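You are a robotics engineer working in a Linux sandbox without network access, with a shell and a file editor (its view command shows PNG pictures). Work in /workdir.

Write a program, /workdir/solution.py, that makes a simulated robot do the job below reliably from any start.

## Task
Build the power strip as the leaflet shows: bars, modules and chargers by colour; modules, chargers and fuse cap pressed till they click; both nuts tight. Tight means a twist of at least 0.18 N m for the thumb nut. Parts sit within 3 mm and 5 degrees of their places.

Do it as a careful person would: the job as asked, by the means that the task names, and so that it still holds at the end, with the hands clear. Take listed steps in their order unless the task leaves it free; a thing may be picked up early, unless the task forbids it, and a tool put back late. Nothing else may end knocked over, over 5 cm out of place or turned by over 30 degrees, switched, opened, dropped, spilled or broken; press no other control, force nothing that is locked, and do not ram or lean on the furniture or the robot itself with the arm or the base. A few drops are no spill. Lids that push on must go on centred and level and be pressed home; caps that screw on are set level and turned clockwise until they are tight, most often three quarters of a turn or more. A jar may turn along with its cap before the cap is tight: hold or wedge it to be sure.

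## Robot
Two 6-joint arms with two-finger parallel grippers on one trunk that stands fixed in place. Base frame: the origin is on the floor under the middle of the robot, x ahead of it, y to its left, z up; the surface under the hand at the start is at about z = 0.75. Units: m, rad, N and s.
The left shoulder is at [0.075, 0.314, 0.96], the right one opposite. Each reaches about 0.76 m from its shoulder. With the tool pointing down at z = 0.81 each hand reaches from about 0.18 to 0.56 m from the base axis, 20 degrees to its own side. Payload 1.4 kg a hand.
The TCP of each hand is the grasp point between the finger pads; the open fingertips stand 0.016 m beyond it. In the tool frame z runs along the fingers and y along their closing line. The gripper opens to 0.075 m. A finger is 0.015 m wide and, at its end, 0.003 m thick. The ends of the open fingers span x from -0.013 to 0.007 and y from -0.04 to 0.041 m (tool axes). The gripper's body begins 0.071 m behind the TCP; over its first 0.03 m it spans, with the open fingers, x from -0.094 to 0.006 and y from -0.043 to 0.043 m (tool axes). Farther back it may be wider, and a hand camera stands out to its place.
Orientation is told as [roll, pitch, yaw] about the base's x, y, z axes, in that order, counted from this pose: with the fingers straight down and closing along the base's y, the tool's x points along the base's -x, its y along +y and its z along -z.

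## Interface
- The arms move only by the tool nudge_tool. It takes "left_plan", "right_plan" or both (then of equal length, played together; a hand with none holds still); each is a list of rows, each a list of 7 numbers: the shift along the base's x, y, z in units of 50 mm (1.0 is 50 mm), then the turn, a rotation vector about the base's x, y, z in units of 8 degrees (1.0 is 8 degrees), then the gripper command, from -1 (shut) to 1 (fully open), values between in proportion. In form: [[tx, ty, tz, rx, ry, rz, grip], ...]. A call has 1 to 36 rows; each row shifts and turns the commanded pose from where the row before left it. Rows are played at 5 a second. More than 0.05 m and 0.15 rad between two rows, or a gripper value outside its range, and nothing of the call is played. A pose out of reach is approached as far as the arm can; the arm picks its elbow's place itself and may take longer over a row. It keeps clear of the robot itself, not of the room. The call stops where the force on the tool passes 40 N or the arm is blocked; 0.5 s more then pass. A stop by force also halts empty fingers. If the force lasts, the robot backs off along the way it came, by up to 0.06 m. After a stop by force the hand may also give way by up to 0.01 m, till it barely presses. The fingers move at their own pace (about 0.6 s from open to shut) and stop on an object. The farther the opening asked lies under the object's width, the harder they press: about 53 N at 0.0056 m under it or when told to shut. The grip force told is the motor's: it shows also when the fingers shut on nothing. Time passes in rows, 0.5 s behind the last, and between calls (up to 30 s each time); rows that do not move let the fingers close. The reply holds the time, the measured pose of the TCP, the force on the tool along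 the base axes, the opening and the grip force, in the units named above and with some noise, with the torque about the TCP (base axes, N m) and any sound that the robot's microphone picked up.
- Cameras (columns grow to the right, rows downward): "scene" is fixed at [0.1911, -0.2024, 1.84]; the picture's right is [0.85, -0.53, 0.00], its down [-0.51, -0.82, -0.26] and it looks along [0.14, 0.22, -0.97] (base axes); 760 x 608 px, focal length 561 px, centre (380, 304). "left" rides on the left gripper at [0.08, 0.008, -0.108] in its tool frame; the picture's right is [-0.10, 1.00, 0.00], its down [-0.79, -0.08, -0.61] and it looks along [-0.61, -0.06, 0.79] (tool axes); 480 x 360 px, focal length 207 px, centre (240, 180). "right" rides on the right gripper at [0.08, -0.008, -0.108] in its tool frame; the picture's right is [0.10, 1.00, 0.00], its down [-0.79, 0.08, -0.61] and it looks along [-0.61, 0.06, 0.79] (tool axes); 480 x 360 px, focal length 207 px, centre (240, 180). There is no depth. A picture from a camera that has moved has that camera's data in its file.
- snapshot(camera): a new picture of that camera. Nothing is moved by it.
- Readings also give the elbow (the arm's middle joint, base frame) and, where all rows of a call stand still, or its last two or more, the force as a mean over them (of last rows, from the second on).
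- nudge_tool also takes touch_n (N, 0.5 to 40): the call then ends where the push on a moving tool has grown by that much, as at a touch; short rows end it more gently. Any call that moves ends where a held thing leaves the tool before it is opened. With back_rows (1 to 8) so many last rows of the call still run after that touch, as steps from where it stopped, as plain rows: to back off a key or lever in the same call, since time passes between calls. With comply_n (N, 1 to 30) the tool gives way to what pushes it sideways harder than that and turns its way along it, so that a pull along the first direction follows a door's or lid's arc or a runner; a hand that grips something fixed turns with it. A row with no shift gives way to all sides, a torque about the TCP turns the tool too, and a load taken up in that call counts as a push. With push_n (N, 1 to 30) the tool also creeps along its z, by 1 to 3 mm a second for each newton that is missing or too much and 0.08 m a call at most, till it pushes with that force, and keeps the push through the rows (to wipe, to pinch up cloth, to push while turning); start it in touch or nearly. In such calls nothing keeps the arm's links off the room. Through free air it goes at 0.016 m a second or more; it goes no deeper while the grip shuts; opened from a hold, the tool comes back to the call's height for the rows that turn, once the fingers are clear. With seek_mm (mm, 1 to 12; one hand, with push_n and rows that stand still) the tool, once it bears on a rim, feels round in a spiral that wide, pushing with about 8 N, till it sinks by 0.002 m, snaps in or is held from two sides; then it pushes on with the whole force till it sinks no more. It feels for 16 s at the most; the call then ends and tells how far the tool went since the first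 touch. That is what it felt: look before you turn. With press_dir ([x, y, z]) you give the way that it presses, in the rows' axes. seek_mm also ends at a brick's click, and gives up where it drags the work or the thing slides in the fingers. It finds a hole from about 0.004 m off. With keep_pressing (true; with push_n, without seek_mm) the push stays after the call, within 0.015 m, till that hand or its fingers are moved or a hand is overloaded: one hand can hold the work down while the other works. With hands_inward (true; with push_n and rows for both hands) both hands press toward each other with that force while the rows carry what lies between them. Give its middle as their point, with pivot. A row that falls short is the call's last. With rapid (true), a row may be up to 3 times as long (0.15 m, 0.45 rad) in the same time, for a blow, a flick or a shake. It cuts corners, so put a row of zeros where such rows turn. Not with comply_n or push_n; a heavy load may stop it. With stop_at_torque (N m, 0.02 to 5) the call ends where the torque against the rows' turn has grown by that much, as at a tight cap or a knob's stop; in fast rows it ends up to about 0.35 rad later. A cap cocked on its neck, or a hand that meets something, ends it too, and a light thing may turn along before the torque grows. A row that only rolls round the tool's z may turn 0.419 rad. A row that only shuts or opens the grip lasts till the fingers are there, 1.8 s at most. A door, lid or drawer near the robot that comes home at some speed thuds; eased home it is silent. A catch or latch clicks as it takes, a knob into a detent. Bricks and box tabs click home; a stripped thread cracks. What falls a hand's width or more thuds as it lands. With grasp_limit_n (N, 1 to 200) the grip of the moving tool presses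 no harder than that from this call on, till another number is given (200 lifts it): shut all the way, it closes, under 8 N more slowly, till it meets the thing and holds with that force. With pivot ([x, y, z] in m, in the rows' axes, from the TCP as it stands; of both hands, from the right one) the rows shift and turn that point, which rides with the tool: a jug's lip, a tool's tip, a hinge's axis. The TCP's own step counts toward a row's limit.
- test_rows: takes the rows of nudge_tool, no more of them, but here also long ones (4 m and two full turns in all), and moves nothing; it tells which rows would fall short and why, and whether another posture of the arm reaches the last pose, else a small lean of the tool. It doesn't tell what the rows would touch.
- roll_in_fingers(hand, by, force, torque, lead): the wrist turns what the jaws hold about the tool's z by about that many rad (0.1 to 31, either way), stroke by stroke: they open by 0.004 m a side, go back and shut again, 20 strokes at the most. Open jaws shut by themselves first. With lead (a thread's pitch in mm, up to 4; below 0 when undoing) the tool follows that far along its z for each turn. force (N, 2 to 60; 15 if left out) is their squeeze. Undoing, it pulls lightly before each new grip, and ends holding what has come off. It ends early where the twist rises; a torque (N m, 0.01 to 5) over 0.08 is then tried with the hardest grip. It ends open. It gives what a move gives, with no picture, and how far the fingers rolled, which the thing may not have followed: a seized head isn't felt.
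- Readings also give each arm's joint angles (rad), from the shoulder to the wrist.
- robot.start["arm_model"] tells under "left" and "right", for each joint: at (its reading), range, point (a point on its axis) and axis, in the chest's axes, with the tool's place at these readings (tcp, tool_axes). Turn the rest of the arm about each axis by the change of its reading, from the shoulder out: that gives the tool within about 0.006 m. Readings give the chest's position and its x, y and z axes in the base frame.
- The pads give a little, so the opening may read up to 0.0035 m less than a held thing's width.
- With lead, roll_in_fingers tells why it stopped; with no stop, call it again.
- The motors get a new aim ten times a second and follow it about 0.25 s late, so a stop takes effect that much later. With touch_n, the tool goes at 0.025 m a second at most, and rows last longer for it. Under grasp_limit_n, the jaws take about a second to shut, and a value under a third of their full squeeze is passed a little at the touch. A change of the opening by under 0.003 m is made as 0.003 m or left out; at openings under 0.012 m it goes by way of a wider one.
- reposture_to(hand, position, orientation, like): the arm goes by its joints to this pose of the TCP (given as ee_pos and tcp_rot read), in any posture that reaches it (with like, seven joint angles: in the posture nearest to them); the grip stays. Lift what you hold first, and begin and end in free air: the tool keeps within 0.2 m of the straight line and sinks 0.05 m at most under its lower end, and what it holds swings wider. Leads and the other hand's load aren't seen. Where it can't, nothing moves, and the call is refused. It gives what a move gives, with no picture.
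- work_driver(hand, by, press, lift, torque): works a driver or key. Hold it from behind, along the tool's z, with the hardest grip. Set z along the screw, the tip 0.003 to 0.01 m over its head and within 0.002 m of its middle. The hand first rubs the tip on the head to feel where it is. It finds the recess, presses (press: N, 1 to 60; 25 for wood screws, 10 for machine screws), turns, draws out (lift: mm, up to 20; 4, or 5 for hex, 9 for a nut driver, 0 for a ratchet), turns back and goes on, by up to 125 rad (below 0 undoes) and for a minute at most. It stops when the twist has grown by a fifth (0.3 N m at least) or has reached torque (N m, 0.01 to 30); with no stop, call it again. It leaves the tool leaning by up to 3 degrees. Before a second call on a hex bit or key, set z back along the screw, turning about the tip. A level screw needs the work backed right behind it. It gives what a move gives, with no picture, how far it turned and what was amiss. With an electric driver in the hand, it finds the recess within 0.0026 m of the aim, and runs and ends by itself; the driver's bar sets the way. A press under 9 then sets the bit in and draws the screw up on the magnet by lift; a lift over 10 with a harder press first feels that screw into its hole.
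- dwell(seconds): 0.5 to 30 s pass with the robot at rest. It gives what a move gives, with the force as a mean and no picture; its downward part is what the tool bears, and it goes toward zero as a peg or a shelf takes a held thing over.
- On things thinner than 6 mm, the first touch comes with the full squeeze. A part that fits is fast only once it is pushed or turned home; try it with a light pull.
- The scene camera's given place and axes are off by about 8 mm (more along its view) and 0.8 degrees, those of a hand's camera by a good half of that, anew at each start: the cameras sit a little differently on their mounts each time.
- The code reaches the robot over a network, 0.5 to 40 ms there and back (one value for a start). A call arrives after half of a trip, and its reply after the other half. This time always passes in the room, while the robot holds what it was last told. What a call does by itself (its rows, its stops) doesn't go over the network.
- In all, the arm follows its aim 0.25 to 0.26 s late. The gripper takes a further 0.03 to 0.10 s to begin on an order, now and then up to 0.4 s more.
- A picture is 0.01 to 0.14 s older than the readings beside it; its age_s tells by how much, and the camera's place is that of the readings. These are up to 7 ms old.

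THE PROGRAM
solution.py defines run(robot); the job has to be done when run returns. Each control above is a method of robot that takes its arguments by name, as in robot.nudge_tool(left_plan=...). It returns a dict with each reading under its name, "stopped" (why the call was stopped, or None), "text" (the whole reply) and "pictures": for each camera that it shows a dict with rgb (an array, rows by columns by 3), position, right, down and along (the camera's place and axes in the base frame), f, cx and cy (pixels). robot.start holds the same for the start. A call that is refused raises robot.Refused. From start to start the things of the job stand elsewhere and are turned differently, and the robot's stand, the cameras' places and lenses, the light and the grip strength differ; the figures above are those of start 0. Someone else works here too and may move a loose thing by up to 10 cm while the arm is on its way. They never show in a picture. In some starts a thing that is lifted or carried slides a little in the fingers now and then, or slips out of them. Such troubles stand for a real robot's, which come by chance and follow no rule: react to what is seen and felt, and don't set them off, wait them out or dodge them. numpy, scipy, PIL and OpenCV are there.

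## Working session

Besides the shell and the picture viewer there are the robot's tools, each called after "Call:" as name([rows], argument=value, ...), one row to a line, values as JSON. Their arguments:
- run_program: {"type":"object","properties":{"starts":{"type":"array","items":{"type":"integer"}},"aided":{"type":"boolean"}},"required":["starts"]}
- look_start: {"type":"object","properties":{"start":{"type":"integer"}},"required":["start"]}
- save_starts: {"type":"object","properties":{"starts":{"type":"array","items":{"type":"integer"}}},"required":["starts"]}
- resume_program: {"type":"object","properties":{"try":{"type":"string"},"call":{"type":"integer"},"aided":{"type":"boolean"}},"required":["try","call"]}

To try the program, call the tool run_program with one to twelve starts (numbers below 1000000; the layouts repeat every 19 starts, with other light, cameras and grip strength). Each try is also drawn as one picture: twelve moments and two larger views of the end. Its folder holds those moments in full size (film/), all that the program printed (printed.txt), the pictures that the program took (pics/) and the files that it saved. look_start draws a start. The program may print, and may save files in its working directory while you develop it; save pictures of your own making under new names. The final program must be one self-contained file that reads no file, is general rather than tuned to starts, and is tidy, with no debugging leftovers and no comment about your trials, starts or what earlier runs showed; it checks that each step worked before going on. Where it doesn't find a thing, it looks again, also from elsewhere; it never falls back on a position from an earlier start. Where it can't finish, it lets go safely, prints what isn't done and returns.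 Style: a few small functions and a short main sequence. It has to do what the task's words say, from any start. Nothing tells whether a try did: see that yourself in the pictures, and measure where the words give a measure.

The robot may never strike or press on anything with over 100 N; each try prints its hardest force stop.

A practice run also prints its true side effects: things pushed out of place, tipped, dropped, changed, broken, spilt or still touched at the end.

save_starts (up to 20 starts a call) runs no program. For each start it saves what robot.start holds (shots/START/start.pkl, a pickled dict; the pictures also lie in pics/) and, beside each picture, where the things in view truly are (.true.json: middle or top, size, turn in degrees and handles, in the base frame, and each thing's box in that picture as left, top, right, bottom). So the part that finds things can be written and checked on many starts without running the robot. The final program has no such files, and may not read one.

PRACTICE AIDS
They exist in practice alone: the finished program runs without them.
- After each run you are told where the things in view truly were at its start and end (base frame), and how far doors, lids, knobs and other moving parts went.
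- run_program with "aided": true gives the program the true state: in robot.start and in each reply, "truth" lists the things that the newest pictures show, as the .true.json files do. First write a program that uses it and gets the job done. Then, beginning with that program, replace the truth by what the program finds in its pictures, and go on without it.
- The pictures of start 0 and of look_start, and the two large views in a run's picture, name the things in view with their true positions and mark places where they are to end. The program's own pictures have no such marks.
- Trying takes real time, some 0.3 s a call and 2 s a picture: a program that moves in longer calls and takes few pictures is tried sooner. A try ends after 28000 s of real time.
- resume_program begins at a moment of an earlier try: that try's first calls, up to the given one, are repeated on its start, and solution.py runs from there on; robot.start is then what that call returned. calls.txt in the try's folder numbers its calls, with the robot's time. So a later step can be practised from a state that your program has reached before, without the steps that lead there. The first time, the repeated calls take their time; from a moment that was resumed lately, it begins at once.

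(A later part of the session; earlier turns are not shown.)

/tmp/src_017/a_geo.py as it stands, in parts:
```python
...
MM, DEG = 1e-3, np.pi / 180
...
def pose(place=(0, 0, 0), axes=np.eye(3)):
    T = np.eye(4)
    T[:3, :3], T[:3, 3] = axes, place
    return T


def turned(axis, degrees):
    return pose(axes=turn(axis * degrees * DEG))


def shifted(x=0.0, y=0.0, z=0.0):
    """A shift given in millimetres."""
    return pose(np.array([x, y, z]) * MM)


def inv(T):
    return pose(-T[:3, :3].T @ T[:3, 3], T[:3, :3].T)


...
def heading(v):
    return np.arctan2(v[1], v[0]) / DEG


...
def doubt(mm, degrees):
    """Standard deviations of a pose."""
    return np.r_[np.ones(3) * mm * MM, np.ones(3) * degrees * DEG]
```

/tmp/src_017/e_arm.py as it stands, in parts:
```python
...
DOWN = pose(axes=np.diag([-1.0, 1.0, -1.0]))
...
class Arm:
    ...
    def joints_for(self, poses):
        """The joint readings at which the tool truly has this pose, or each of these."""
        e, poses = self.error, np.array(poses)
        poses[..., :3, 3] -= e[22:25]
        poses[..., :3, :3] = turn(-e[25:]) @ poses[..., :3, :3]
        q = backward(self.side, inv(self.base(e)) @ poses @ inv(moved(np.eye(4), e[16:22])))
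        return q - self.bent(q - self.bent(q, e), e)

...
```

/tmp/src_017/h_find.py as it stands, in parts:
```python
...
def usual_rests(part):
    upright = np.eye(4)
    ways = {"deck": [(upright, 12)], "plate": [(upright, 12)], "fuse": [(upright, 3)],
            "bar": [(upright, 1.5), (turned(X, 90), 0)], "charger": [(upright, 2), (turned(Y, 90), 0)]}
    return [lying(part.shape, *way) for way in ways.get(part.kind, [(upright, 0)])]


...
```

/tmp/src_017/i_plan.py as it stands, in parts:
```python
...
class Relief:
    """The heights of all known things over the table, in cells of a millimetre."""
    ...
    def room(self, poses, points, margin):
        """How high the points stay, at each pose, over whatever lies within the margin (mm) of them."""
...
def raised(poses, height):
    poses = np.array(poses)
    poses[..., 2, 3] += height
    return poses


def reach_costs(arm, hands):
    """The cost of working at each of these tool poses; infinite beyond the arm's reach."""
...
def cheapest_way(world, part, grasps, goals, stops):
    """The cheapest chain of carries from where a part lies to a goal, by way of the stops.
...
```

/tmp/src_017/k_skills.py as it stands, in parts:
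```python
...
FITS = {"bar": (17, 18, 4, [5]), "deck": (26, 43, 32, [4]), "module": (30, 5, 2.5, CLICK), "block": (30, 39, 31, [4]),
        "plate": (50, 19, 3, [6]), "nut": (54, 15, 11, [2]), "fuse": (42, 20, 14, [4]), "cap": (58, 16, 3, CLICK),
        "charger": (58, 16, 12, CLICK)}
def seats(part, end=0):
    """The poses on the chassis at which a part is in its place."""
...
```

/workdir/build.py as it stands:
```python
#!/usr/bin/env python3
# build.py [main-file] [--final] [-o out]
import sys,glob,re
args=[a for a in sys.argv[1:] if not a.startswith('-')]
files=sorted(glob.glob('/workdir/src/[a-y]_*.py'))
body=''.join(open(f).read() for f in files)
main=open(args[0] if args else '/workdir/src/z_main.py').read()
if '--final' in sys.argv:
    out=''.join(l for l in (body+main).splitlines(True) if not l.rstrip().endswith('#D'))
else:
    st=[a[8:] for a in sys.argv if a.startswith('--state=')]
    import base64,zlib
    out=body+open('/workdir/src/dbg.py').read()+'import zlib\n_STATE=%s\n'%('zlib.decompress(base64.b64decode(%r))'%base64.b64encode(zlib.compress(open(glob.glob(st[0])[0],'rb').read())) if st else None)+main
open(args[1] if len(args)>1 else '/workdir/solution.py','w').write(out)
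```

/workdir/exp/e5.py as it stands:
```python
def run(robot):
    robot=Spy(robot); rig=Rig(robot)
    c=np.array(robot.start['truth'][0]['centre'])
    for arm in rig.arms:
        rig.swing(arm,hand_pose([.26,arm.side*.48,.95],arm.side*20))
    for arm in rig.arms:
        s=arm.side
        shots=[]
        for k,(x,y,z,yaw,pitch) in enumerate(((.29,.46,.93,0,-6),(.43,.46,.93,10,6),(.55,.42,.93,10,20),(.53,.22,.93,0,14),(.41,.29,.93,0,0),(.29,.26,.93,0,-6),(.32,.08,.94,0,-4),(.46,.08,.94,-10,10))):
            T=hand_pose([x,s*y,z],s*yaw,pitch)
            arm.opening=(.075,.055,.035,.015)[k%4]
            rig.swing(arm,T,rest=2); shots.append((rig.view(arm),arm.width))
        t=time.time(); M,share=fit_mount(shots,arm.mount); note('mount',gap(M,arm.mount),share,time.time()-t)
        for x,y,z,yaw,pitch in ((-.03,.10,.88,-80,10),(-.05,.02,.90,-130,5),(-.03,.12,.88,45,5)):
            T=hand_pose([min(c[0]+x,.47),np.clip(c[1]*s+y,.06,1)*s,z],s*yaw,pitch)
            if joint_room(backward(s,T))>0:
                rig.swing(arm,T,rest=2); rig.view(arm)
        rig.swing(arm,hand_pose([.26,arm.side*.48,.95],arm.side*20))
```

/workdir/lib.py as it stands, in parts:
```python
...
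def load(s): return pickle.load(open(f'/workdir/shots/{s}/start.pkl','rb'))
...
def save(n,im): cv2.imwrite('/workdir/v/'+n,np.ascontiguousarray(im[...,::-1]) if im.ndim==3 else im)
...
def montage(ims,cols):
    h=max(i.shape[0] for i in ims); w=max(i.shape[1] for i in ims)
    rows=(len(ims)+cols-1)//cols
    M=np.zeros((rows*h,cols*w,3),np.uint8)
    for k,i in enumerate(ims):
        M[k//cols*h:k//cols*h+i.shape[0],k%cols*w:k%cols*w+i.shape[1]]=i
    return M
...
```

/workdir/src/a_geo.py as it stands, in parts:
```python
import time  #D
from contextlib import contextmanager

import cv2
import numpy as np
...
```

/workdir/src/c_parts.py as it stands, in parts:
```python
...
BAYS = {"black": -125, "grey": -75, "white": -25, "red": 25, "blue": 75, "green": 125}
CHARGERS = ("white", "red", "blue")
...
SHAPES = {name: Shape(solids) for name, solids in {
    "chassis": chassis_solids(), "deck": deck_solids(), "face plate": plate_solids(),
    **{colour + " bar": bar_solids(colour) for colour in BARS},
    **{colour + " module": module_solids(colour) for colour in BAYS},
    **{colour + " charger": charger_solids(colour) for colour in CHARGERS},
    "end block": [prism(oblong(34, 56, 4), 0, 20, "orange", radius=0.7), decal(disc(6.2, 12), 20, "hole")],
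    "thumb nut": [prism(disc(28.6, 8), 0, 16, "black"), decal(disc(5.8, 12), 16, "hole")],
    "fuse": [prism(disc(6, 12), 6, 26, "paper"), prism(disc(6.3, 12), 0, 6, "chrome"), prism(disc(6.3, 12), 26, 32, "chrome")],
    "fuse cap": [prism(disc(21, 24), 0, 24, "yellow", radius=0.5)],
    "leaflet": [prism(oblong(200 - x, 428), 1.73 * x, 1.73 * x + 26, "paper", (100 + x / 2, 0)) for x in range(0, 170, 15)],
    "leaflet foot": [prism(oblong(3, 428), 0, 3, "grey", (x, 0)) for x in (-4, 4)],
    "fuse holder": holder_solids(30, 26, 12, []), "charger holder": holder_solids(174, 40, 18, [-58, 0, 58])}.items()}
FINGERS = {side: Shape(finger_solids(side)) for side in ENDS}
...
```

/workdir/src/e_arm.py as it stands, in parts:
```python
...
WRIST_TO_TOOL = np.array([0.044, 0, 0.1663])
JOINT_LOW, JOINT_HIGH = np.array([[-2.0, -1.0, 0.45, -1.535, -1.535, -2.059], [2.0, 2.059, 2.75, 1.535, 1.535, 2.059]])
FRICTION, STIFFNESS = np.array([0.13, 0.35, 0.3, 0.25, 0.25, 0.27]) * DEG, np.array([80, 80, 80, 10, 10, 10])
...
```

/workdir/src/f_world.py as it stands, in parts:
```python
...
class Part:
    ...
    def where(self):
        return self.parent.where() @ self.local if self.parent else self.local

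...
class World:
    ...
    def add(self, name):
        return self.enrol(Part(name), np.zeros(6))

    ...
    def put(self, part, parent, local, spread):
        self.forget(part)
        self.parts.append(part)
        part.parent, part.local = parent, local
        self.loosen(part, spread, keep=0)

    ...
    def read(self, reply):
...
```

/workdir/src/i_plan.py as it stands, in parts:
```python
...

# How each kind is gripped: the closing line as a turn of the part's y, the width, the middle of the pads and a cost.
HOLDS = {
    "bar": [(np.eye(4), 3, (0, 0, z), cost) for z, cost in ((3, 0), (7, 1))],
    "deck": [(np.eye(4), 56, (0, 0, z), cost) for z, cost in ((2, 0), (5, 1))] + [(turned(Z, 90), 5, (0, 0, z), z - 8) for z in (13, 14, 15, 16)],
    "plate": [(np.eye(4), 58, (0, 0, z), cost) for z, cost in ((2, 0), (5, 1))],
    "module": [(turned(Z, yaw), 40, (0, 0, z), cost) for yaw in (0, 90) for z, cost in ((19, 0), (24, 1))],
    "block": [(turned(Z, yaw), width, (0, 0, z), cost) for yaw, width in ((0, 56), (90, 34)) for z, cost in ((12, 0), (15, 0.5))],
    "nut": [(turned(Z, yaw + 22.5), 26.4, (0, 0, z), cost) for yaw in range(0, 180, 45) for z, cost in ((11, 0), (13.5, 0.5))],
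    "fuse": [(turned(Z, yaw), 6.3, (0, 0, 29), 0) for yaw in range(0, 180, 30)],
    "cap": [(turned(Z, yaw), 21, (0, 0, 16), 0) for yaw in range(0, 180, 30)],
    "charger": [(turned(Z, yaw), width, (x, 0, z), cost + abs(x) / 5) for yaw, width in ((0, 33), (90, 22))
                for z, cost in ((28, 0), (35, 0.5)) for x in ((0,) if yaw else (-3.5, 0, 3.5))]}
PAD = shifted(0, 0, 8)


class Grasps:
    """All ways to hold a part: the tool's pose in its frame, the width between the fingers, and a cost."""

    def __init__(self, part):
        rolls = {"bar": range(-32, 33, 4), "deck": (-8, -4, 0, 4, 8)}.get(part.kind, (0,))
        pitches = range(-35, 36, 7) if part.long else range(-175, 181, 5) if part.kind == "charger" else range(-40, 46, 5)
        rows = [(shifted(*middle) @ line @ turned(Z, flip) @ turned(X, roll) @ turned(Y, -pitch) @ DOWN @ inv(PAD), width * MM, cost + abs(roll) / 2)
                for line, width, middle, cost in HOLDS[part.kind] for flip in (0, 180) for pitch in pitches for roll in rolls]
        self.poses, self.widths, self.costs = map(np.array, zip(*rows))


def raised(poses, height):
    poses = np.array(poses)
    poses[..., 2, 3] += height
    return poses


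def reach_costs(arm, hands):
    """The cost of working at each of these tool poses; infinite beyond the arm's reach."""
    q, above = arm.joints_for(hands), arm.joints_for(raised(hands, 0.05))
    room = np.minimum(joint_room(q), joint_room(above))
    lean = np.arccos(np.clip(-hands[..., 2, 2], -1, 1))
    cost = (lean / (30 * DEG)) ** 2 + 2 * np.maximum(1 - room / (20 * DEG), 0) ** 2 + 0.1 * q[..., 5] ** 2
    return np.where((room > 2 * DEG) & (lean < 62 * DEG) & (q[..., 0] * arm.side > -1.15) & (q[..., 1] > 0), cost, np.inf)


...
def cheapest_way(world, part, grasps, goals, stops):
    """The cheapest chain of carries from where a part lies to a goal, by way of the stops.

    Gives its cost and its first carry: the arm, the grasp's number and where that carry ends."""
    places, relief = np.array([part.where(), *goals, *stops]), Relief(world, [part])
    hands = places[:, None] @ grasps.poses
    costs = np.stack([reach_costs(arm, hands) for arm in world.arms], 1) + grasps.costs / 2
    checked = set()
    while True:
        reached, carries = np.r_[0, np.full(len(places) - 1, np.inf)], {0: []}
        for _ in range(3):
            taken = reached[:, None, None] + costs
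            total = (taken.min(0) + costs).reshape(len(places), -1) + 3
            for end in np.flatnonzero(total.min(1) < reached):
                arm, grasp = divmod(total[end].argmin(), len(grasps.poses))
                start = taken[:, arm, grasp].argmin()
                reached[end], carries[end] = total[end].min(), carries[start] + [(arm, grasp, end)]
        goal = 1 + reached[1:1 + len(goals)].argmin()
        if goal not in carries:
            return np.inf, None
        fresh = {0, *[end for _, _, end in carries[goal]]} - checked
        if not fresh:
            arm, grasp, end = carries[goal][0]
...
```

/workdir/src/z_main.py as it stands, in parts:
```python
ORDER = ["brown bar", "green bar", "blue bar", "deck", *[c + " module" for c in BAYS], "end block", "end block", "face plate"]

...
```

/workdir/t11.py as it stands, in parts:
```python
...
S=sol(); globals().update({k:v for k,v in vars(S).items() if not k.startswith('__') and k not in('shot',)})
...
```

```bash
cd /workdir && export OMP_NUM_THREADS=1 OPENBLAS_NUM_THREADS=1 && cat > ed.py <<'E'
def sub(f,a,b,n=1):
    f='/workdir/src/'+[x for x in __import__('os').listdir('/workdir/src') if x.startswith(f)][0]
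    s=open(f).read(); assert a in s,(f,a); open(f,'w').write(s.replace(a,b) if n==0 else s.replace(a,b,n))
def between(f,a,z,b):
    f='/workdir/src/'+[x for x in __import__('os').listdir('/workdir/src') if x.startswith(f)][0]
    s=open(f).read(); i=s.index(a); j=s.index(z,i) if z else len(s); open(f,'w').write(s[:i]+b+s[j:])
E
python3 - <<'E'
from ed import *
between('i_','# How each kind is gripped','def raised','''# How each kind is gripped: the closing line as a turn of the part's y, the width, the middle of the pads and a cost.
HOLDS = {
    "bar": [(np.eye(4), 3, (0, 0, z), cost) for z, cost in ((3, 0), (7, 1), (10, 3))]
    + [(turned(X, -90), 18, (0, y, 0), y - 7) for y in (7.5, 8.5, 9.5)],
    "deck": [(np.eye(4), 56, (0, 0, z), cost) for z, cost in ((2, 0), (5, 1))] + [(turned(Z, 90), 5, (0, 0, z), z - 8) for z in (14, 15, 16, 17)],
    "plate": [(np.eye(4), 58, (0, 0, z), cost) for z, cost in ((2, 0), (5, 1))],
    "module": [(turned(Z, yaw), 40, (0, 0, z), cost) for yaw in (0, 90) for z, cost in ((22, 0), (25, 1))],
    "block": [(turned(Z, yaw), width, (0, 0, z), cost) for yaw, width in ((0, 56), (90, 34)) for z, cost in ((13, 0), (16, 0.5))],
    "nut": [(turned(Z, yaw + 22.5), 26.4, (0, 0, z), cost) for yaw in range(0, 180, 45) for z, cost in ((12, 0), (14, 0.5))],
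    "fuse": [(turned(Z, yaw), 6.3, (0, 0, 29), 0) for yaw in range(0, 180, 30)],
    "cap": [(turned(Z, yaw), 21, (0, 0, 16), 0) for yaw in range(0, 180, 30)],
    "charger": [(turned(Z, yaw), width, (x, 0, z), cost + abs(x) / 5) for yaw, width in ((0, 33), (90, 22))
                for z, cost in ((28, 0), (35, 0.5)) for x in ((0,) if yaw else (-3.5, 0, 3.5))]}
PAD = shifted(0, 0, 8)


class Grasps:
    """All ways to hold a part: the tool's pose in its frame, the width between the fingers, and a cost.

    A bar taken with the hand leaning sideways tips to lie flat between the pads, so it is then held otherwise than taken."""

    def __init__(self, part, along=0.0):
        rolls = {"bar": range(-33, 34, 3), "deck": range(-9, 10, 3)}.get(part.kind, (0,))
        pitches = range(-42, 43, 7) if part.long else range(-175, 181, 5) if part.kind == "charger" else range(-40, 46, 5)
        rows = []
        for (line, width, middle, cost), flip, pitch, roll in product(HOLDS[part.kind], (0, 180), pitches, rolls):
            pads, hand = shifted(along) @ shifted(*middle) @ line @ turned(Z, flip), turned(Y, -pitch) @ DOWN @ inv(PAD)
            twist = abs(roll) * (2 if width == 18 else 0.7 - 0.05 * middle[2] if width == 3 else 0.5)
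            rows.append((pads @ turned(X, roll) @ hand, pads @ turned(X, roll * (width != 3)) @ hand, width * MM, cost + twist))
        self.taken, self.held, self.widths, self.costs = map(np.array, zip(*rows))


''')
sub('a_','from contextlib import contextmanager\n','from contextlib import contextmanager\nfrom itertools import product\n')
sub('i_','''    hands = places[:, None] @ grasps.poses
    costs = np.stack([reach_costs(arm, hands) for arm in world.arms], 1) + grasps.costs / 2
''','''    hands = places[:, None] @ grasps.held
    hands[0] = places[0] @ grasps.taken
    costs = np.stack([reach_costs(arm, hands) + (np.inf if arm.held else 0) for arm in world.arms], 1) + grasps.costs / 2
''')
sub('i_','len(grasps.poses)','len(grasps.held)')
E
cat > t18.py <<'E'
from t11 import *
import glob,sys
WAY=[]
S.note=lambda *a:WAY.append(a)
FITS.update(deck=(28,),module=(33,),block=(33,),plate=(53,),nut=(57,),fuse=(45,),cap=(61,),charger=(61,))
def stops_for(w,part,spots):
    if part.long: return []
    rests=[r for r in usual_rests(part) if part.kind!='charger' or r[2,2]<.5]
    T=np.array([pose([*s,0])@turned(Z,y)@r for s in spots for y in range(0,90 if part.kind=='module' else 360,15) for r in rests])
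    return list(T[Relief(w,[part]).room(T,part.shape.points[::3],4)>-MM])
def desc(arm,h):
    return 'lean%d roll%d q6=%d'%(np.arccos(-h[2,2])/DEG,np.arcsin(h[2,1])/DEG,arm.joints_for(h)[5]/DEG)
def one(f):
    out=[]
    w,views,tr=pickle.load(open(f,'rb')); ch=w.parts[0]; out.append('L%d'%(int(f[-6:-4])%19))
    for p in w.parts: p.shape=SHAPES[p.name]
    fh=[p for p in w.parts if p.name=='fuse holder']
    if fh: w.put(w.add('fuse'),None,fh[0].where()@shifted(z=3),doubt(1,1))
    spots=[p.where()[:2,3] for p in w.parts if p.kind in('module','block')]
    order=["brown bar", "green bar", "blue bar", "deck", *[c + " module" for c in BAYS], "end block", "end block", "face plate",'thumb nut','thumb nut','fuse','fuse cap']+[c+' charger' for c in (CHARGERS if ch.where()[1,0]<0 else CHARGERS[::-1])]
    for i,name in enumerate(order):
        ps=sorted([p for p in w.parts if p.name==name and p.parent is None],key=lambda p:-p.where()[1,3])
        if not ps: out.append('  missing '+name); continue
        part=ps[0]; end=0
        if part.kind in('block','nut'): end=np.sign(ch.where()[1,0])*(1 if order[i-1]!=name else -1)
        Se=seats(part,end); t=time.time(); G=Grasps(part); goals=[ch.where()@s for s in Se]
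        st=stops_for(w,part,spots+[part.where()[:2,3]]) if part.kind!='fuse' else []
        if part.kind=='bar' and abs(part.where()[2,2])<.5:
            G=Grasps(part,35*np.sign(part.where()[1,0])); goals=[pose((.33,0,.9))@turned(Z,heading(part.where()[:3,0]))@turned(X,45)]
        WAY.clear(); cost,way=cheapest_way(w,part,G,goals,st)
        if way:
            pl=[part.where(),*goals,*st]; at=0; s=''
            for a,g,e in WAY[0][3]:
                arm=w.arms[a]; s+=' | %s w%d %s -> %s'%(arm.name[0],G.widths[g]*1e3,desc(arm,pl[at]@(G.held if at else G.taken)[g]),desc(arm,pl[e]@G.held[g])); at=e
            if cost>6.5: out.append('  %s %.1f %s (%.0fs)'%(name,cost,s,time.time()-t))
        else: out.append('  NONE %s %s (%.0fs)'%(name,part.where()[:3,3]*1e3,time.time()-t))
        part.parent,part.local=ch,Se[0]
    return '\n'.join(out)
from multiprocessing import Pool
fs=[f for f in sorted(glob.glob('/tmp/w_*.pkl')) if len(sys.argv)==1 or str(int(f[-6:-4])%19) in sys.argv]
for o in Pool(2).imap(one,fs): print(o,flush=True)
E
time python3 t18.py
```

```text
L0
  white charger 10.8  | r w33 lean0 roll0 q6=-50 -> lean0 roll0 q6=52 | r w33 lean40 roll0 q6=32 -> lean49 roll0 q6=30 (1s)
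  blue charger 10.8  | r w33 lean0 roll0 q6=-50 -> lean0 roll0 q6=52 | r w33 lean40 roll0 q6=32 -> lean49 roll0 q6=40 (1s)
L1
  brown bar 13.0  | l w3 lean31 roll16 q6=-73 -> lean27 roll0 q6=-48 (0s)
  NONE green bar [687.2 171.1 761.1] (0s)
  missing blue bar
  deck 12.9  | r w5 lean42 roll0 q6=-8 -> lean41 roll0 q6=-22 (0s)
  NONE red module [553.8 260.7 749.1] (0s)
  blue module 9.1  | l w40 lean0 roll0 q6=38 -> lean0 roll0 q6=-11 | r w40 lean35 roll0 q6=3 -> lean35 roll0 q6=76 (0s)
  green module 9.3  | l w40 lean5 roll0 q6=-47 -> lean4 roll0 q6=-11 | r w40 lean35 roll0 q6=3 -> lean35 roll0 q6=83 (0s)
  end block 9.3  | r w34 lean35 roll-1 q6=65 -> lean35 roll0 q6=3 | l w56 lean10 roll0 q6=-12 -> lean9 roll0 q6=-64 (0s)
  end block 7.9  | r w56 lean40 roll0 q6=30 -> lean40 roll0 q6=92 (0s)
  thumb nut 11.3  | r w26 lean16 roll0 q6=7 -> lean14 roll0 q6=4 | r w26 lean45 roll0 q6=-41 -> lean44 roll0 q6=-1 (0s)
  NONE fuse cap [724.3 419.9 749.5] (0s)
  white charger 9.1  | r w33 lean45 roll0 q6=40 -> lean45 roll0 q6=-106 (1s)
  blue charger 8.5  | r w33 lean40 roll0 q6=-64 -> lean50 roll0 q6=79 (1s)
L3
  NONE green bar [610.2 214.7 752. ] (0s)
  end block 10.4  | r w34 lean35 roll0 q6=113 -> lean35 roll0 q6=8 | l w56 lean0 roll0 q6=-3 -> lean0 roll0 q6=-63 (0s)
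  white charger 9.2  | r w33 lean39 roll0 q6=-76 -> lean50 roll0 q6=49 (1s)
L7
  NONE red charger [ 295.8 -153.8  760.8] (1s)
  white charger 10.9  | r w33 lean0 roll0 q6=-33 -> lean0 roll0 q6=71 | r w33 lean40 roll0 q6=-59 -> lean50 roll0 q6=43 (1s)multiprocessing.pool.RemoteTraceback: 
"""
Traceback (most recent call last):
  File "/workdir/t18.py", line 16, in one
    for p in w.parts: p.shape=SHAPES[p.name]
                              ~~~~~~^^^^^^^^
KeyError: 'stand'
"""

The above exception was the direct cause of the following exception:

Traceback (most recent call last):
  File "/workdir/t18.py", line 41, in <module>
    for o in Pool(2).imap(one,fs): print(o,flush=True)
             ~~~~~~~~~~~~^^^^^^^^
KeyError: 'stand'

real	0m14.380s
user	0m22.971s
sys	0m2.829s
```

```bash
cd /workdir && export OMP_NUM_THREADS=1 OPENBLAS_NUM_THREADS=1 && cat t11.py && time python3 t12.py $(ls runs | grep -E "^00[789]") 2>&1 | cut -c1-150
```

```text
from lib import *
import sys,time
S=sol(); globals().update({k:v for k,v in vars(S).items() if not k.startswith('__') and k not in('shot',)})
def replay(run):
    sh=shots(run); s=int(run.split('start')[1])%19
    w=World(load(s)); views=[]
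    for d in sh:
        arm=w.arms[d['arm']=='right']
        views.append(View(d['pic'],arm,[(a['reading'],a['q'],a['play'],a['width']) for a in d['arms']]))
    for k,arm in enumerate(w.arms):
        arm.mount,share=fit_mount([(v,v.postures[k][3]) for v in views if v.arm is arm and v.postures[k][3]>.01],sh[0]['arms'][k]['mount'])
    T={}
    for d in sh:
        for t in d['truth']: T[(t['name'],tuple(np.round(t['centre'],2)))]=t
    return w,views,list(T.values())
def show(im): return (np.clip(im[...,:3]@np.linalg.inv(OPPONENT).T*.85,0,1)*255).astype(np.uint8)[::-1,::-1]
if __name__=='__main__':
  for run in sys.argv[1:]:
    w,views,tr=replay(run)
    print(run,tr[0]['centre'],tr[0]['yaw'])
    for i,v in enumerate(views):
        if i%11 not in(3,4,6,7): continue
        t=time.time(); im=overview(w,[v],TABLE+.006)
        c=likely_poses(im,SHAPES['chassis'],pose([0,0,TABLE]),TABLE+.006,2)
        print(i,[(round(float(a),2),T[:2,3]*1e3,round(turn_vector(T[:3,:3])[2]/DEG)) for a,T in c],round(time.time()-t,1))
007_start19 err [-0.9  2.1] -87.0 -87.0 11.5
  off [-2.2  1.5] 53
007_start20 err [7.3 2.6] -86.8 -87.0 11.0
  off [6.2 2.5] 57
007_start22 err [-4.1  1.3] -86.7 -87.0 10.8
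  off [-5.8  1.3] 56
   blue bar [513.  212.  760.8] [-0.   2.  -0.2] 0 [[0.45, 0.42, 0.41, 0.4], [0.58, 0.23, 0.22, 0.21]] 0.61 2
   white charger [ 274.8 -333.   761.2] None 0 [[0.41, 0.37, 0.32, 0.31], [0.56, 0.54, 0.4, 0.4]] 0.65 8
007_start26 err [8.  1.5] 94.6 95.0 19.5
  off [7.1 2.2] 61
008_start24 err [14.6 -3. ] -87.1 -87.0 11.1
  off [13.8 -2.1] 52
   deck [ 671.2 -250.3  767.5] [-1.8 -2.3  1.5] -1 [[0.94, 0.45, 0.44, 0.42]] 0.64 0
   red module [548.9 161.8 762.7] [ 1.9  0.8 -1.3] 0 [[0.91, 0.58, 0.58, 0.48]] 0.61 1
   green bar [680.6 114.5 761. ] [1.6 0.5 0. ] 0 [[0.43, 0.35, 0.3, 0.29], [0.73, 0.24, 0.2, 0.19]] 0.61 0
   thumb nut [ 666.2 -529.6  757.3] [ 3.2 -8.6 -0.7] 0 [[0.78, 0.54, 0.52, 0.52]] 0.68 0
008_start25 err [-6.8  3.9] -86.6 -87.0 10.4
  off [-8.2  4.2] 50
   end block [ 457.4 -489.8  759.2] [ 6.4 -4.8 -0.8] 1 [[0.92, 0.9, 0.38, 0.19]] 0.96 0
008_start27 err [-5.5 -2.6] -88.7 -88.0 10.3
  off [-5.4 -1.4] 50
008_start28 err [ 6.3 -2.4] -87.3 -87.0 10.6
  off [ 5.2 -2.4] 51
008_start29 err [4.2 1.1] -87.0 -87.0 10.9
  off [2.3 0.6] 53
008_start30 err [1.6 0.8] -86.9 -87.0 10.9
  off [0.1 0.9] 50
008_start33 err [-3.3  2. ] -87.1 -87.0 10.7
  off [-3.9  2.6] 50
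008_start36 err [-1.3  3.7] -86.4 -87.0 10.3
  off [-2.   3.3] 47
   deck [ 518.2 -288.6  767.3] [ 2.2 -1.6  1.3] 1 [[0.95, 0.46, 0.41, 0.4]] 0.64 0
   red module [393.5 177.5 763. ] [-1.5  1.5 -1. ] 0 [[0.72, 0.7, 0.58, 0.48]] 0.64 0
   end block [ 279.2 -550.8  759.8] [ 3.2 -6.8 -0.2] 0 [[0.82, 0.59, 0.15, 0.14]] 0.79 0
   green bar [559.2  81.6 760.3] [0.2 2.6 1.3] 0 [[0.63, 0.4, 0.34, 0.28], [0.59, 0.21, 0.2, 0.19]] 0.63 0
   thumb nut [ 726.4 -213.4  757.3] [ 7.4  2.6 -0.7] 0 [[0.78, 0.6, 0.59, 0.57]] 0.62 0
008_start37 err [7.2 0.1] -86.8 -87.0 10.9
  off [6.9 1.3] 51
009_start21 err [1.8 0.8] -87.0 -87.0 9.7
  off [-0.3  1. ] 48
real	7m48.832s
user	15m3.224s
sys	0m12.726s
```

```bash
cd /workdir && export OMP_NUM_THREADS=1 OPENBLAS_NUM_THREADS=1 && sed -i 's/if cost>6.5:/if cost>10 or (part.long and cost>5.5):/' t18.py && time python3 t18.py | sed 's/ roll0//g; s/ (.s)//'; python3 -c "
from lib import *
m=load(0)['arm_model']['left']
print(m.keys() if hasattr(m,'keys') else '')
print([j['range'] for j in m['joints']])"
```

```text
L0
  white charger 10.8  | r w33 lean0 q6=-50 -> lean0 q6=52 | r w33 lean40 q6=32 -> lean49 q6=30
  blue charger 10.8  | r w33 lean0 q6=-50 -> lean0 q6=52 | r w33 lean40 q6=32 -> lean49 q6=40
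L1
  brown bar 12.9  | l w3 lean33 roll17 q6=-74 -> lean27 q6=-48
  NONE green bar [686.4 168.1 760.8]
  NONE blue bar [620.  164.6 760.6]
  deck 12.9  | r w5 lean41 q6=-8 -> lean41 q6=-22
  face plate 6.0  | r w58 lean21 q6=-108 -> lean21 q6=-105
  thumb nut 11.2  | r w26 lean17 q6=7 -> lean14 q6=5 | r w26 lean45 q6=-41 -> lean45 q6=-1
L3
  NONE green bar [605.4 215.7 751.7]
  end block 10.2  | r w56 lean35 q6=10 -> lean35 q6=8 | l w56 lean4 q6=70 -> lean5 q6=-61
L7
  green bar 5.9  | l w18 lean0 q6=-74 -> lean45 roll45 q6=-19
  red charger 22.4  | r w33 lean21 roll6 q6=-110 -> lean19 q6=-75 | l w33 lean20 q6=8 -> lean20 q6=-79 | l w33 lean40 q6=66 -> lean49 q6=-46
  white charger 10.9  | r w33 lean0 q6=-32 -> lean0 q6=71 | r w33 lean40 q6=-59 -> lean50 q6=43
L5
  NONE brown bar [661.4 111.  760.5]
  NONE green bar [694.4 112.4 761. ]
  blue bar 17.3  | r w3 lean40 roll30 q6=-112 -> lean28 q6=-97
  deck 12.0  | r w5 lean35 q6=0 -> lean34 q6=-18
  red module 11.7  | l w40 lean1 roll-1 q6=107 -> lean0 q6=-25 | r w40 lean40 q6=-1 -> lean40 q6=78
  NONE thumb nut [ 680.1 -531.6  749.2]
  NONE fuse [563.4 257.3 752.7]
  NONE fuse cap [763.6 220.2 749.3]
L6
  green bar 6.0  | l w3 lean7 roll-3 q6=96 -> lean7 q6=-40
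L8
  green bar 6.9  | l w3 lean27 q6=-69 -> lean27 q6=-40
  red charger 11.0  | r w33 lean1 q6=79 -> lean0 q6=0 | r w33 lean45 q6=0 -> lean45 q6=-94
L9
  brown bar 8.7  | l w3 lean22 roll8 q6=-82 -> lean20 q6=-57
  green bar 11.9  | l w3 lean27 roll18 q6=-82 -> lean20 q6=-58
  deck 10.8  | r w5 lean27 q6=-11 -> lean28 q6=-35
L10
  brown bar 7.3  | l w3 lean5 roll-5 q6=88 -> lean0 q6=-57
  green bar 12.5  | l w3 lean24 roll24 q6=-90 -> lean0 q6=-58
  deck 14.9  | r w5 lean35 roll5 q6=-19 -> lean35 roll6 q6=-38
  red charger 11.1  | r w33 lean0 q6=-87 -> lean0 q6=-67 | r w33 lean40 q6=-46 -> lean50 q6=49
  blue charger 14.9  | r w33 lean10 q6=59 -> lean10 q6=-61 | r w33 lean40 q6=-46 -> lean50 q6=55
L11
  brown bar 14.9  | l w3 lean38 roll32 q6=-71 -> lean20 q6=-46
  green bar 10.9  | l w3 lean30 roll12 q6=-66 -> lean27 q6=-47
  blue bar 5.6  | l w3 lean27 q6=-72 -> lean27 q6=-49
  deck 9.1  | r w56 lean8 roll-8 q6=84 -> lean9 roll-9 q6=50
  NONE red charger [ 448.  -258.4  760.3]
L14
  green bar 10.2  | l w3 lean24 roll11 q6=-74 -> lean20 q6=-42
  NONE red charger [ 414.8 -285.1  759.4]
L17
  green bar 5.6  | l w3 lean27 q6=-70 -> lean27 q6=-34
  NONE thumb nut [ 724.  -210.1  749.3]
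  white charger 10.9  | r w33 lean0 q6=6 -> lean0 q6=65 | r w33 lean40 q6=-65 -> lean50 q6=59
  red charger 13.0  | r w33 lean0 q6=-34 -> lean0 q6=65 | r w33 lean40 q6=-65 -> lean50 q6=70
L18
  brown bar 12.6  | l w3 lean32 roll17 q6=-77 -> lean27 q6=-52
  NONE green bar [717.6 191.2 760.3]
  NONE blue bar [619.6 163.5 760.5]
  deck 12.7  | r w5 lean34 q6=-10 -> lean34 q6=-25
  face plate 6.1  | r w58 lean27 q6=-105 -> lean28 q6=-106
  white charger 12.2  | r w33 lean6 q6=108 -> lean4 q6=74 | r w33 lean35 q6=-70 -> lean55 q6=61
L2
  white charger 10.2  | r w33 lean41 q6=-3 -> lean50 q6=-115
dict_keys(['at', 'range', 'point', 'axis', 'slides', 'tcp', 'tool_axes'])
real	0m45.518s
user	1m20.513s
sys	0m4.664s
Traceback (most recent call last):
  File "<string>", line 5, in <module>
    print([j['range'] for j in m['joints']])
                               ~^^^^^^^^^^
KeyError: 'joints'
```

```bash
cd /workdir && python3 -c "
from lib import *
m=load(0)['arm_model']['left']
print(m['range'])"; grep -n "test_rows" -r exp/*.py | head
```

```text
[[-2.58309, 3.01942], [-1.53589, 2.05949], [0.0, 0.0], [0.03491, 3.05433], [-1.53589, 1.53589], [0.03491, 3.10669], [-2.05949, 2.05949]]
exp/e3.py:23:        r=robot.test_rows(right_plan=[[4,0,0,0,0,0,1],[4,0,0,0,0,0,1]]); say(r)
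```

```bash
cd /workdir && export OMP_NUM_THREADS=1 OPENBLAS_NUM_THREADS=1 && python3 - <<'E'
from ed import *
between('i_','    def __init__(self, part, along=0.0):','def raised','''    def __init__(self, part, alongs=None):
        alongs = alongs or {"bar": range(-80, 81, 40), "plate": (-40, 0, 40)}.get(part.kind, (0,))
        rolls = {"bar": range(-39, 40, 3), "deck": range(-9, 10, 3)}.get(part.kind, (0,))
        pitches = range(-42, 43, 7) if part.long else range(-175, 181, 5) if part.kind == "charger" else range(-40, 61, 4)
        hands, rows = np.array([turned(Y, -pitch) @ DOWN @ inv(PAD) for pitch in pitches]), []
        for (line, width, middle, cost), along, flip, roll in product(HOLDS[part.kind], alongs, (0, 180), rolls):
            pads = shifted(along) @ shifted(*middle) @ line @ turned(Z, flip)
            cost += abs(along) / 30 + abs(roll) * (2 if width == 18 else 0.7 - 0.04 * middle[2] if width == 3 else 0.5)
            rows += zip(pads @ turned(X, roll) @ hands, pads @ turned(X, roll * (width != 3)) @ hands, repeat(width * MM), repeat(cost))
        self.taken, self.held, self.widths, self.costs = map(np.array, zip(*rows))


''')
sub('a_','import product','import product, repeat')
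sub('i_','def reach_costs(arm, hands):','def reach_costs(arm, hands, lift=0.045):')
sub('i_','raised(hands, 0.05)','raised(hands, lift)')
sub('i_','''    costs = np.stack([reach_costs(arm, hands) +''','''    lifts = np.array([0.015] + [0.045] * len(goals) + [0.03] * len(stops))[:, None]
    costs = np.stack([reach_costs(arm, hands, lifts) +''')
sub('e_','-1.0, 0.45,','-1.0, 0.39,')
E
sed -i 's/G=Grasps(part,35\*np.sign(part.where()\[1,0\]))/G=Grasps(part,[a*np.sign(part.where()[1,0]) for a in (40,80)])/; s/G.widths\[g\]\*1e3,/G.widths[g]*1e3,(G.held[g]@PAD)[:3,3]*1e3,/; s/w%d %s ->/w%d %s %s ->/' t18.py; python3 t18.py 1 3 5 11 14 17 18 7| sed 's/ roll0//g; s/ (.s)//; s/  */ /g'
```

```text
L1
 brown bar 13.1 | l w3 [0. 0. 7.] lean31 roll14 q6=-74 -> lean27 q6=-48
 green bar 17.2 | l w3 [80. 0. 10.] lean29 roll21 q6=-80 -> lean20 q6=-57
 blue bar 12.0 | l w3 [80. 0. 3.] lean28 roll6 q6=-82 -> lean27 q6=-58
 deck 12.3 | r w5 [ 0. 0. 14.] lean34 q6=-9 -> lean34 q6=-23
 face plate 5.5 | r w58 [0. 0. 2.] lean21 q6=-108 -> lean21 q6=-105
 thumb nut 10.8 | r w26 [ 0. 0. 12.] lean14 q6=7 -> lean11 q6=4 | r w26 [-0. 0. 12.] lean44 q6=-42 -> lean44 q6=-1
L3
 green bar 17.0 | l w18 [80. 8.5 0. ] lean2 roll2 q6=-80 -> lean48 roll48 q6=-29
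L7
 green bar 7.3 | l w18 [40. 7.5 0. ] lean0 q6=-75 -> lean45 roll45 q6=-19
 red charger 22.4 | r w33 [-3.5 0. 28. ] lean21 roll6 q6=-110 -> lean19 q6=-75 | l w33 [ 0. 0. 28.] lean20 q6=8 -> lean20 q6=-79 | l w33 [ 0. 0. 28.] lean40 q6=66 -> lean49 q6=-46
 white charger 10.9 | r w33 [ 0. 0. 28.] lean0 q6=-32 -> lean0 q6=71 | r w33 [ 0. 0. 28.] lean40 q6=-59 -> lean50 q6=43
L5
 brown bar 17.3 | l w3 [80. 0. 10.] lean33 roll17 q6=-78 -> lean27 q6=-53
 green bar 21.2 | l w3 [80. 0. 10.] lean43 roll27 q6=-80 -> lean34 q6=-54
 blue bar 16.7 | l w3 [80. 0. 7.] lean42 roll9 q6=-81 -> lean41 q6=-55
 deck 11.7 | r w5 [ 0. 0. 14.] lean35 q6=0 -> lean34 q6=-18
 red module 11.5 | l w40 [ 0. 0. 22.] lean1 roll-1 q6=107 -> lean0 q6=-12 | r w40 [ 0. 0. 25.] lean40 q6=11 -> lean40 q6=78
 NONE thumb nut [ 680.1 -531.6 749.2]
 NONE fuse [563.4 257.3 752.7]
 NONE fuse cap [763.6 220.2 749.3]
L11
 brown bar 17.2 | l w3 [ 0. 0. 10.] lean35 roll29 q6=-70 -> lean20 q6=-46
 green bar 11.0 | l w3 [40. 0. 7.] lean22 roll9 q6=-69 -> lean20 q6=-51
 deck 6.9 | r w56 [0. 0. 2.] lean5 roll-5 q6=84 -> lean6 roll-6 q6=51
 NONE red charger [ 448. -258.4 760.3]
L14
 green bar 10.4 | l w3 [0. 0. 7.] lean24 roll11 q6=-74 -> lean20 q6=-42
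 NONE red charger [ 414.8 -285.1 759.4]
L17
 NONE thumb nut [ 724. -210.1 749.3]
 white charger 10.9 | r w33 [ 0. 0. 28.] lean0 q6=6 -> lean0 q6=65 | r w33 [ 0. 0. 28.] lean40 q6=-65 -> lean50 q6=59
 red charger 13.0 | r w33 [ 0. 0. 28.] lean0 q6=-34 -> lean0 q6=65 | r w33 [ 0. 0. 28.] lean40 q6=-65 -> lean50 q6=70
L18
 brown bar 12.8 | l w3 [0. 0. 7.] lean31 roll14 q6=-77 -> lean27 q6=-52
 green bar 18.9 | l w3 [80. 0. 10.] lean33 roll27 q6=-82 -> lean20 q6=-61
 blue bar 10.8 | l w3 [40. 0. 3.] lean15 roll-6 q6=92 -> lean13 q6=114
 deck 11.8 | r w5 [ 0. 0. 14.] lean34 q6=-10 -> lean34 q6=-25
 face plate 5.7 | r w58 [0. 0. 2.] lean21 q6=48 -> lean21 q6=-107
 white charger 12.2 | r w33 [ 0. 0. 28.] lean6 q6=108 -> lean4 q6=74 | r w33 [ 0. 0. 28.] lean35 q6=-70 -> lean55 q6=61
```

```bash
cd /workdir && python3 -c "
from lib import *
ims=[cv2.imread('v/det_008_start%d.png'%s)[...,::-1] for s in (24,36,30,33)]
save('a.png',montage(ims,2))"
```

```text
(no output)
```

View /workdir/v/a.png

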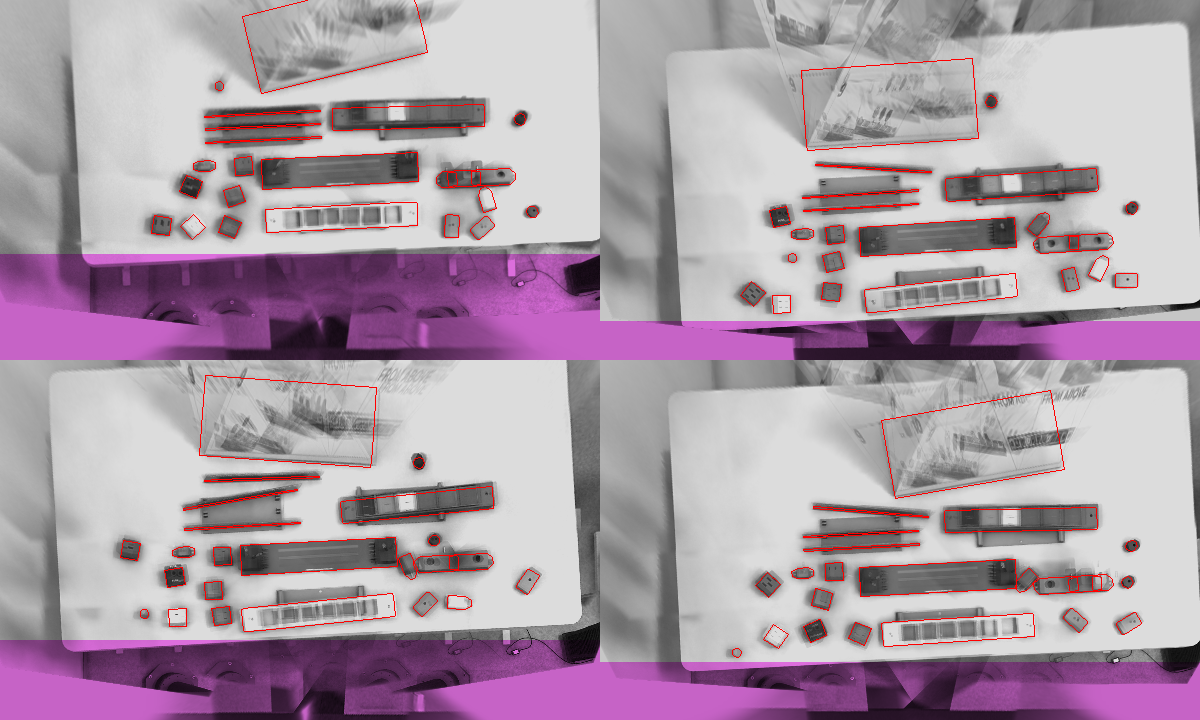

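```bash
cd /workdir && export OMP_NUM_THREADS=1 OPENBLAS_NUM_THREADS=1 && python3 - <<'E'
from ed import *
between('i_','    "nut": [(turned','PAD =','''    "nut": [(turned(Z, 22.5 * k), (28.6, 26.4)[k % 2], (0, 0, z), cost + (3, 0)[k % 2]) for k in range(8) for z, cost in ((12, 0), (15, 0.5))],
    "fuse": [(turned(Z, yaw), 6.3, (0, 0, 29), 0) for yaw in range(0, 180, 20)],
    "cap": [(turned(Z, yaw), 21, (0, 0, z), cost) for yaw in range(0, 180, 15) for z, cost in ((16, 0), (21, 1))],
    "charger": [(turned(Z, yaw), width, (x, 0, z), abs(z - 28) / 8 + abs(x) / 4) for yaw, width in ((0, 33), (90, 22))
                for z in (10, 19, 28, 37) for x in ((0,) if yaw else (-8, -4, 0, 4, 8))]
    + [(turned(X, 90), 44, (x, 0, 22), 4) for x in (-13, 13)]}
''')
sub('i_','range(-40, 61, 4)','range(-42, 61, 3)')
E
cat >> t18.py <<'E'
E
sed -i "s/else: out.append('  NONE %s %s (%.0fs)'%(name,part.where()\[:3,3\]\*1e3,time.time()-t))/else: h=part.where()@G.taken; ok=np.isfinite([reach_costs(a,h,.015) for a in w.arms]).any(0); R=Relief(w,[part]); out.append('  NONE %s %s reach %d bulk %s'%(name,part.where()[:3,3]*1e3,ok.sum(),R.room(h[ok],BULK_POINTS,7).max()*1e3 if ok.any() else 0))/; s/fuse=(45,)/fuse=(52,)/" t18.py; python3 t18.py 5 11 14 17 7| sed 's/ roll0//g; s/  */ /g' | grep -v " bar \|deck"
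```

```text
L7
 red charger 14.2 | l w33 [-4. 0. 10.] lean7 roll6 q6=-21 -> lean4 q6=-66 | l w33 [ 0. 0. 28.] lean40 q6=66 -> lean49 q6=-46 (4s)
 white charger 10.9 | r w33 [ 0. 0. 28.] lean0 q6=-32 -> lean0 q6=71 | r w33 [ 0. 0. 28.] lean40 q6=-59 -> lean50 q6=43 (4s)
L5
 red module 10.4 | l w40 [ 0. 0. 22.] lean1 roll-1 q6=107 -> lean0 q6=-25 | r w40 [ 0. 0. 22.] lean39 q6=-1 -> lean39 q6=78 (0s)
 NONE fuse cap [763.6 220.2 749.3] reach 10 bulk -8.490051347752603
L11
 red charger 14.9 | r w44 [-13. 0. 22.] lean1 q6=-73 -> lean0 q6=-8 | r w33 [ 0. 0. 28.] lean40 q6=48 -> lean50 q6=63 (3s)
L14
 red charger 14.6 | r w33 [-8. 0. 19.] lean5 q6=-32 -> lean4 q6=-48 | r w33 [ 0. 0. 28.] lean40 q6=-30 -> lean50 q6=77 (3s)
L17
 NONE thumb nut [ 724. -210.1 749.3] reach 20 bulk -6.304676571558088
 white charger 10.9 | r w33 [ 0. 0. 28.] lean0 q6=6 -> lean0 q6=65 | r w33 [ 0. 0. 28.] lean40 q6=-65 -> lean50 q6=59 (4s)
 red charger 12.1 | r w33 [ 0. 0. 19.] lean0 q6=-33 -> lean0 q6=63 | r w33 [ 0. 0. 28.] lean40 q6=-65 -> lean50 q6=70 (4s)
```

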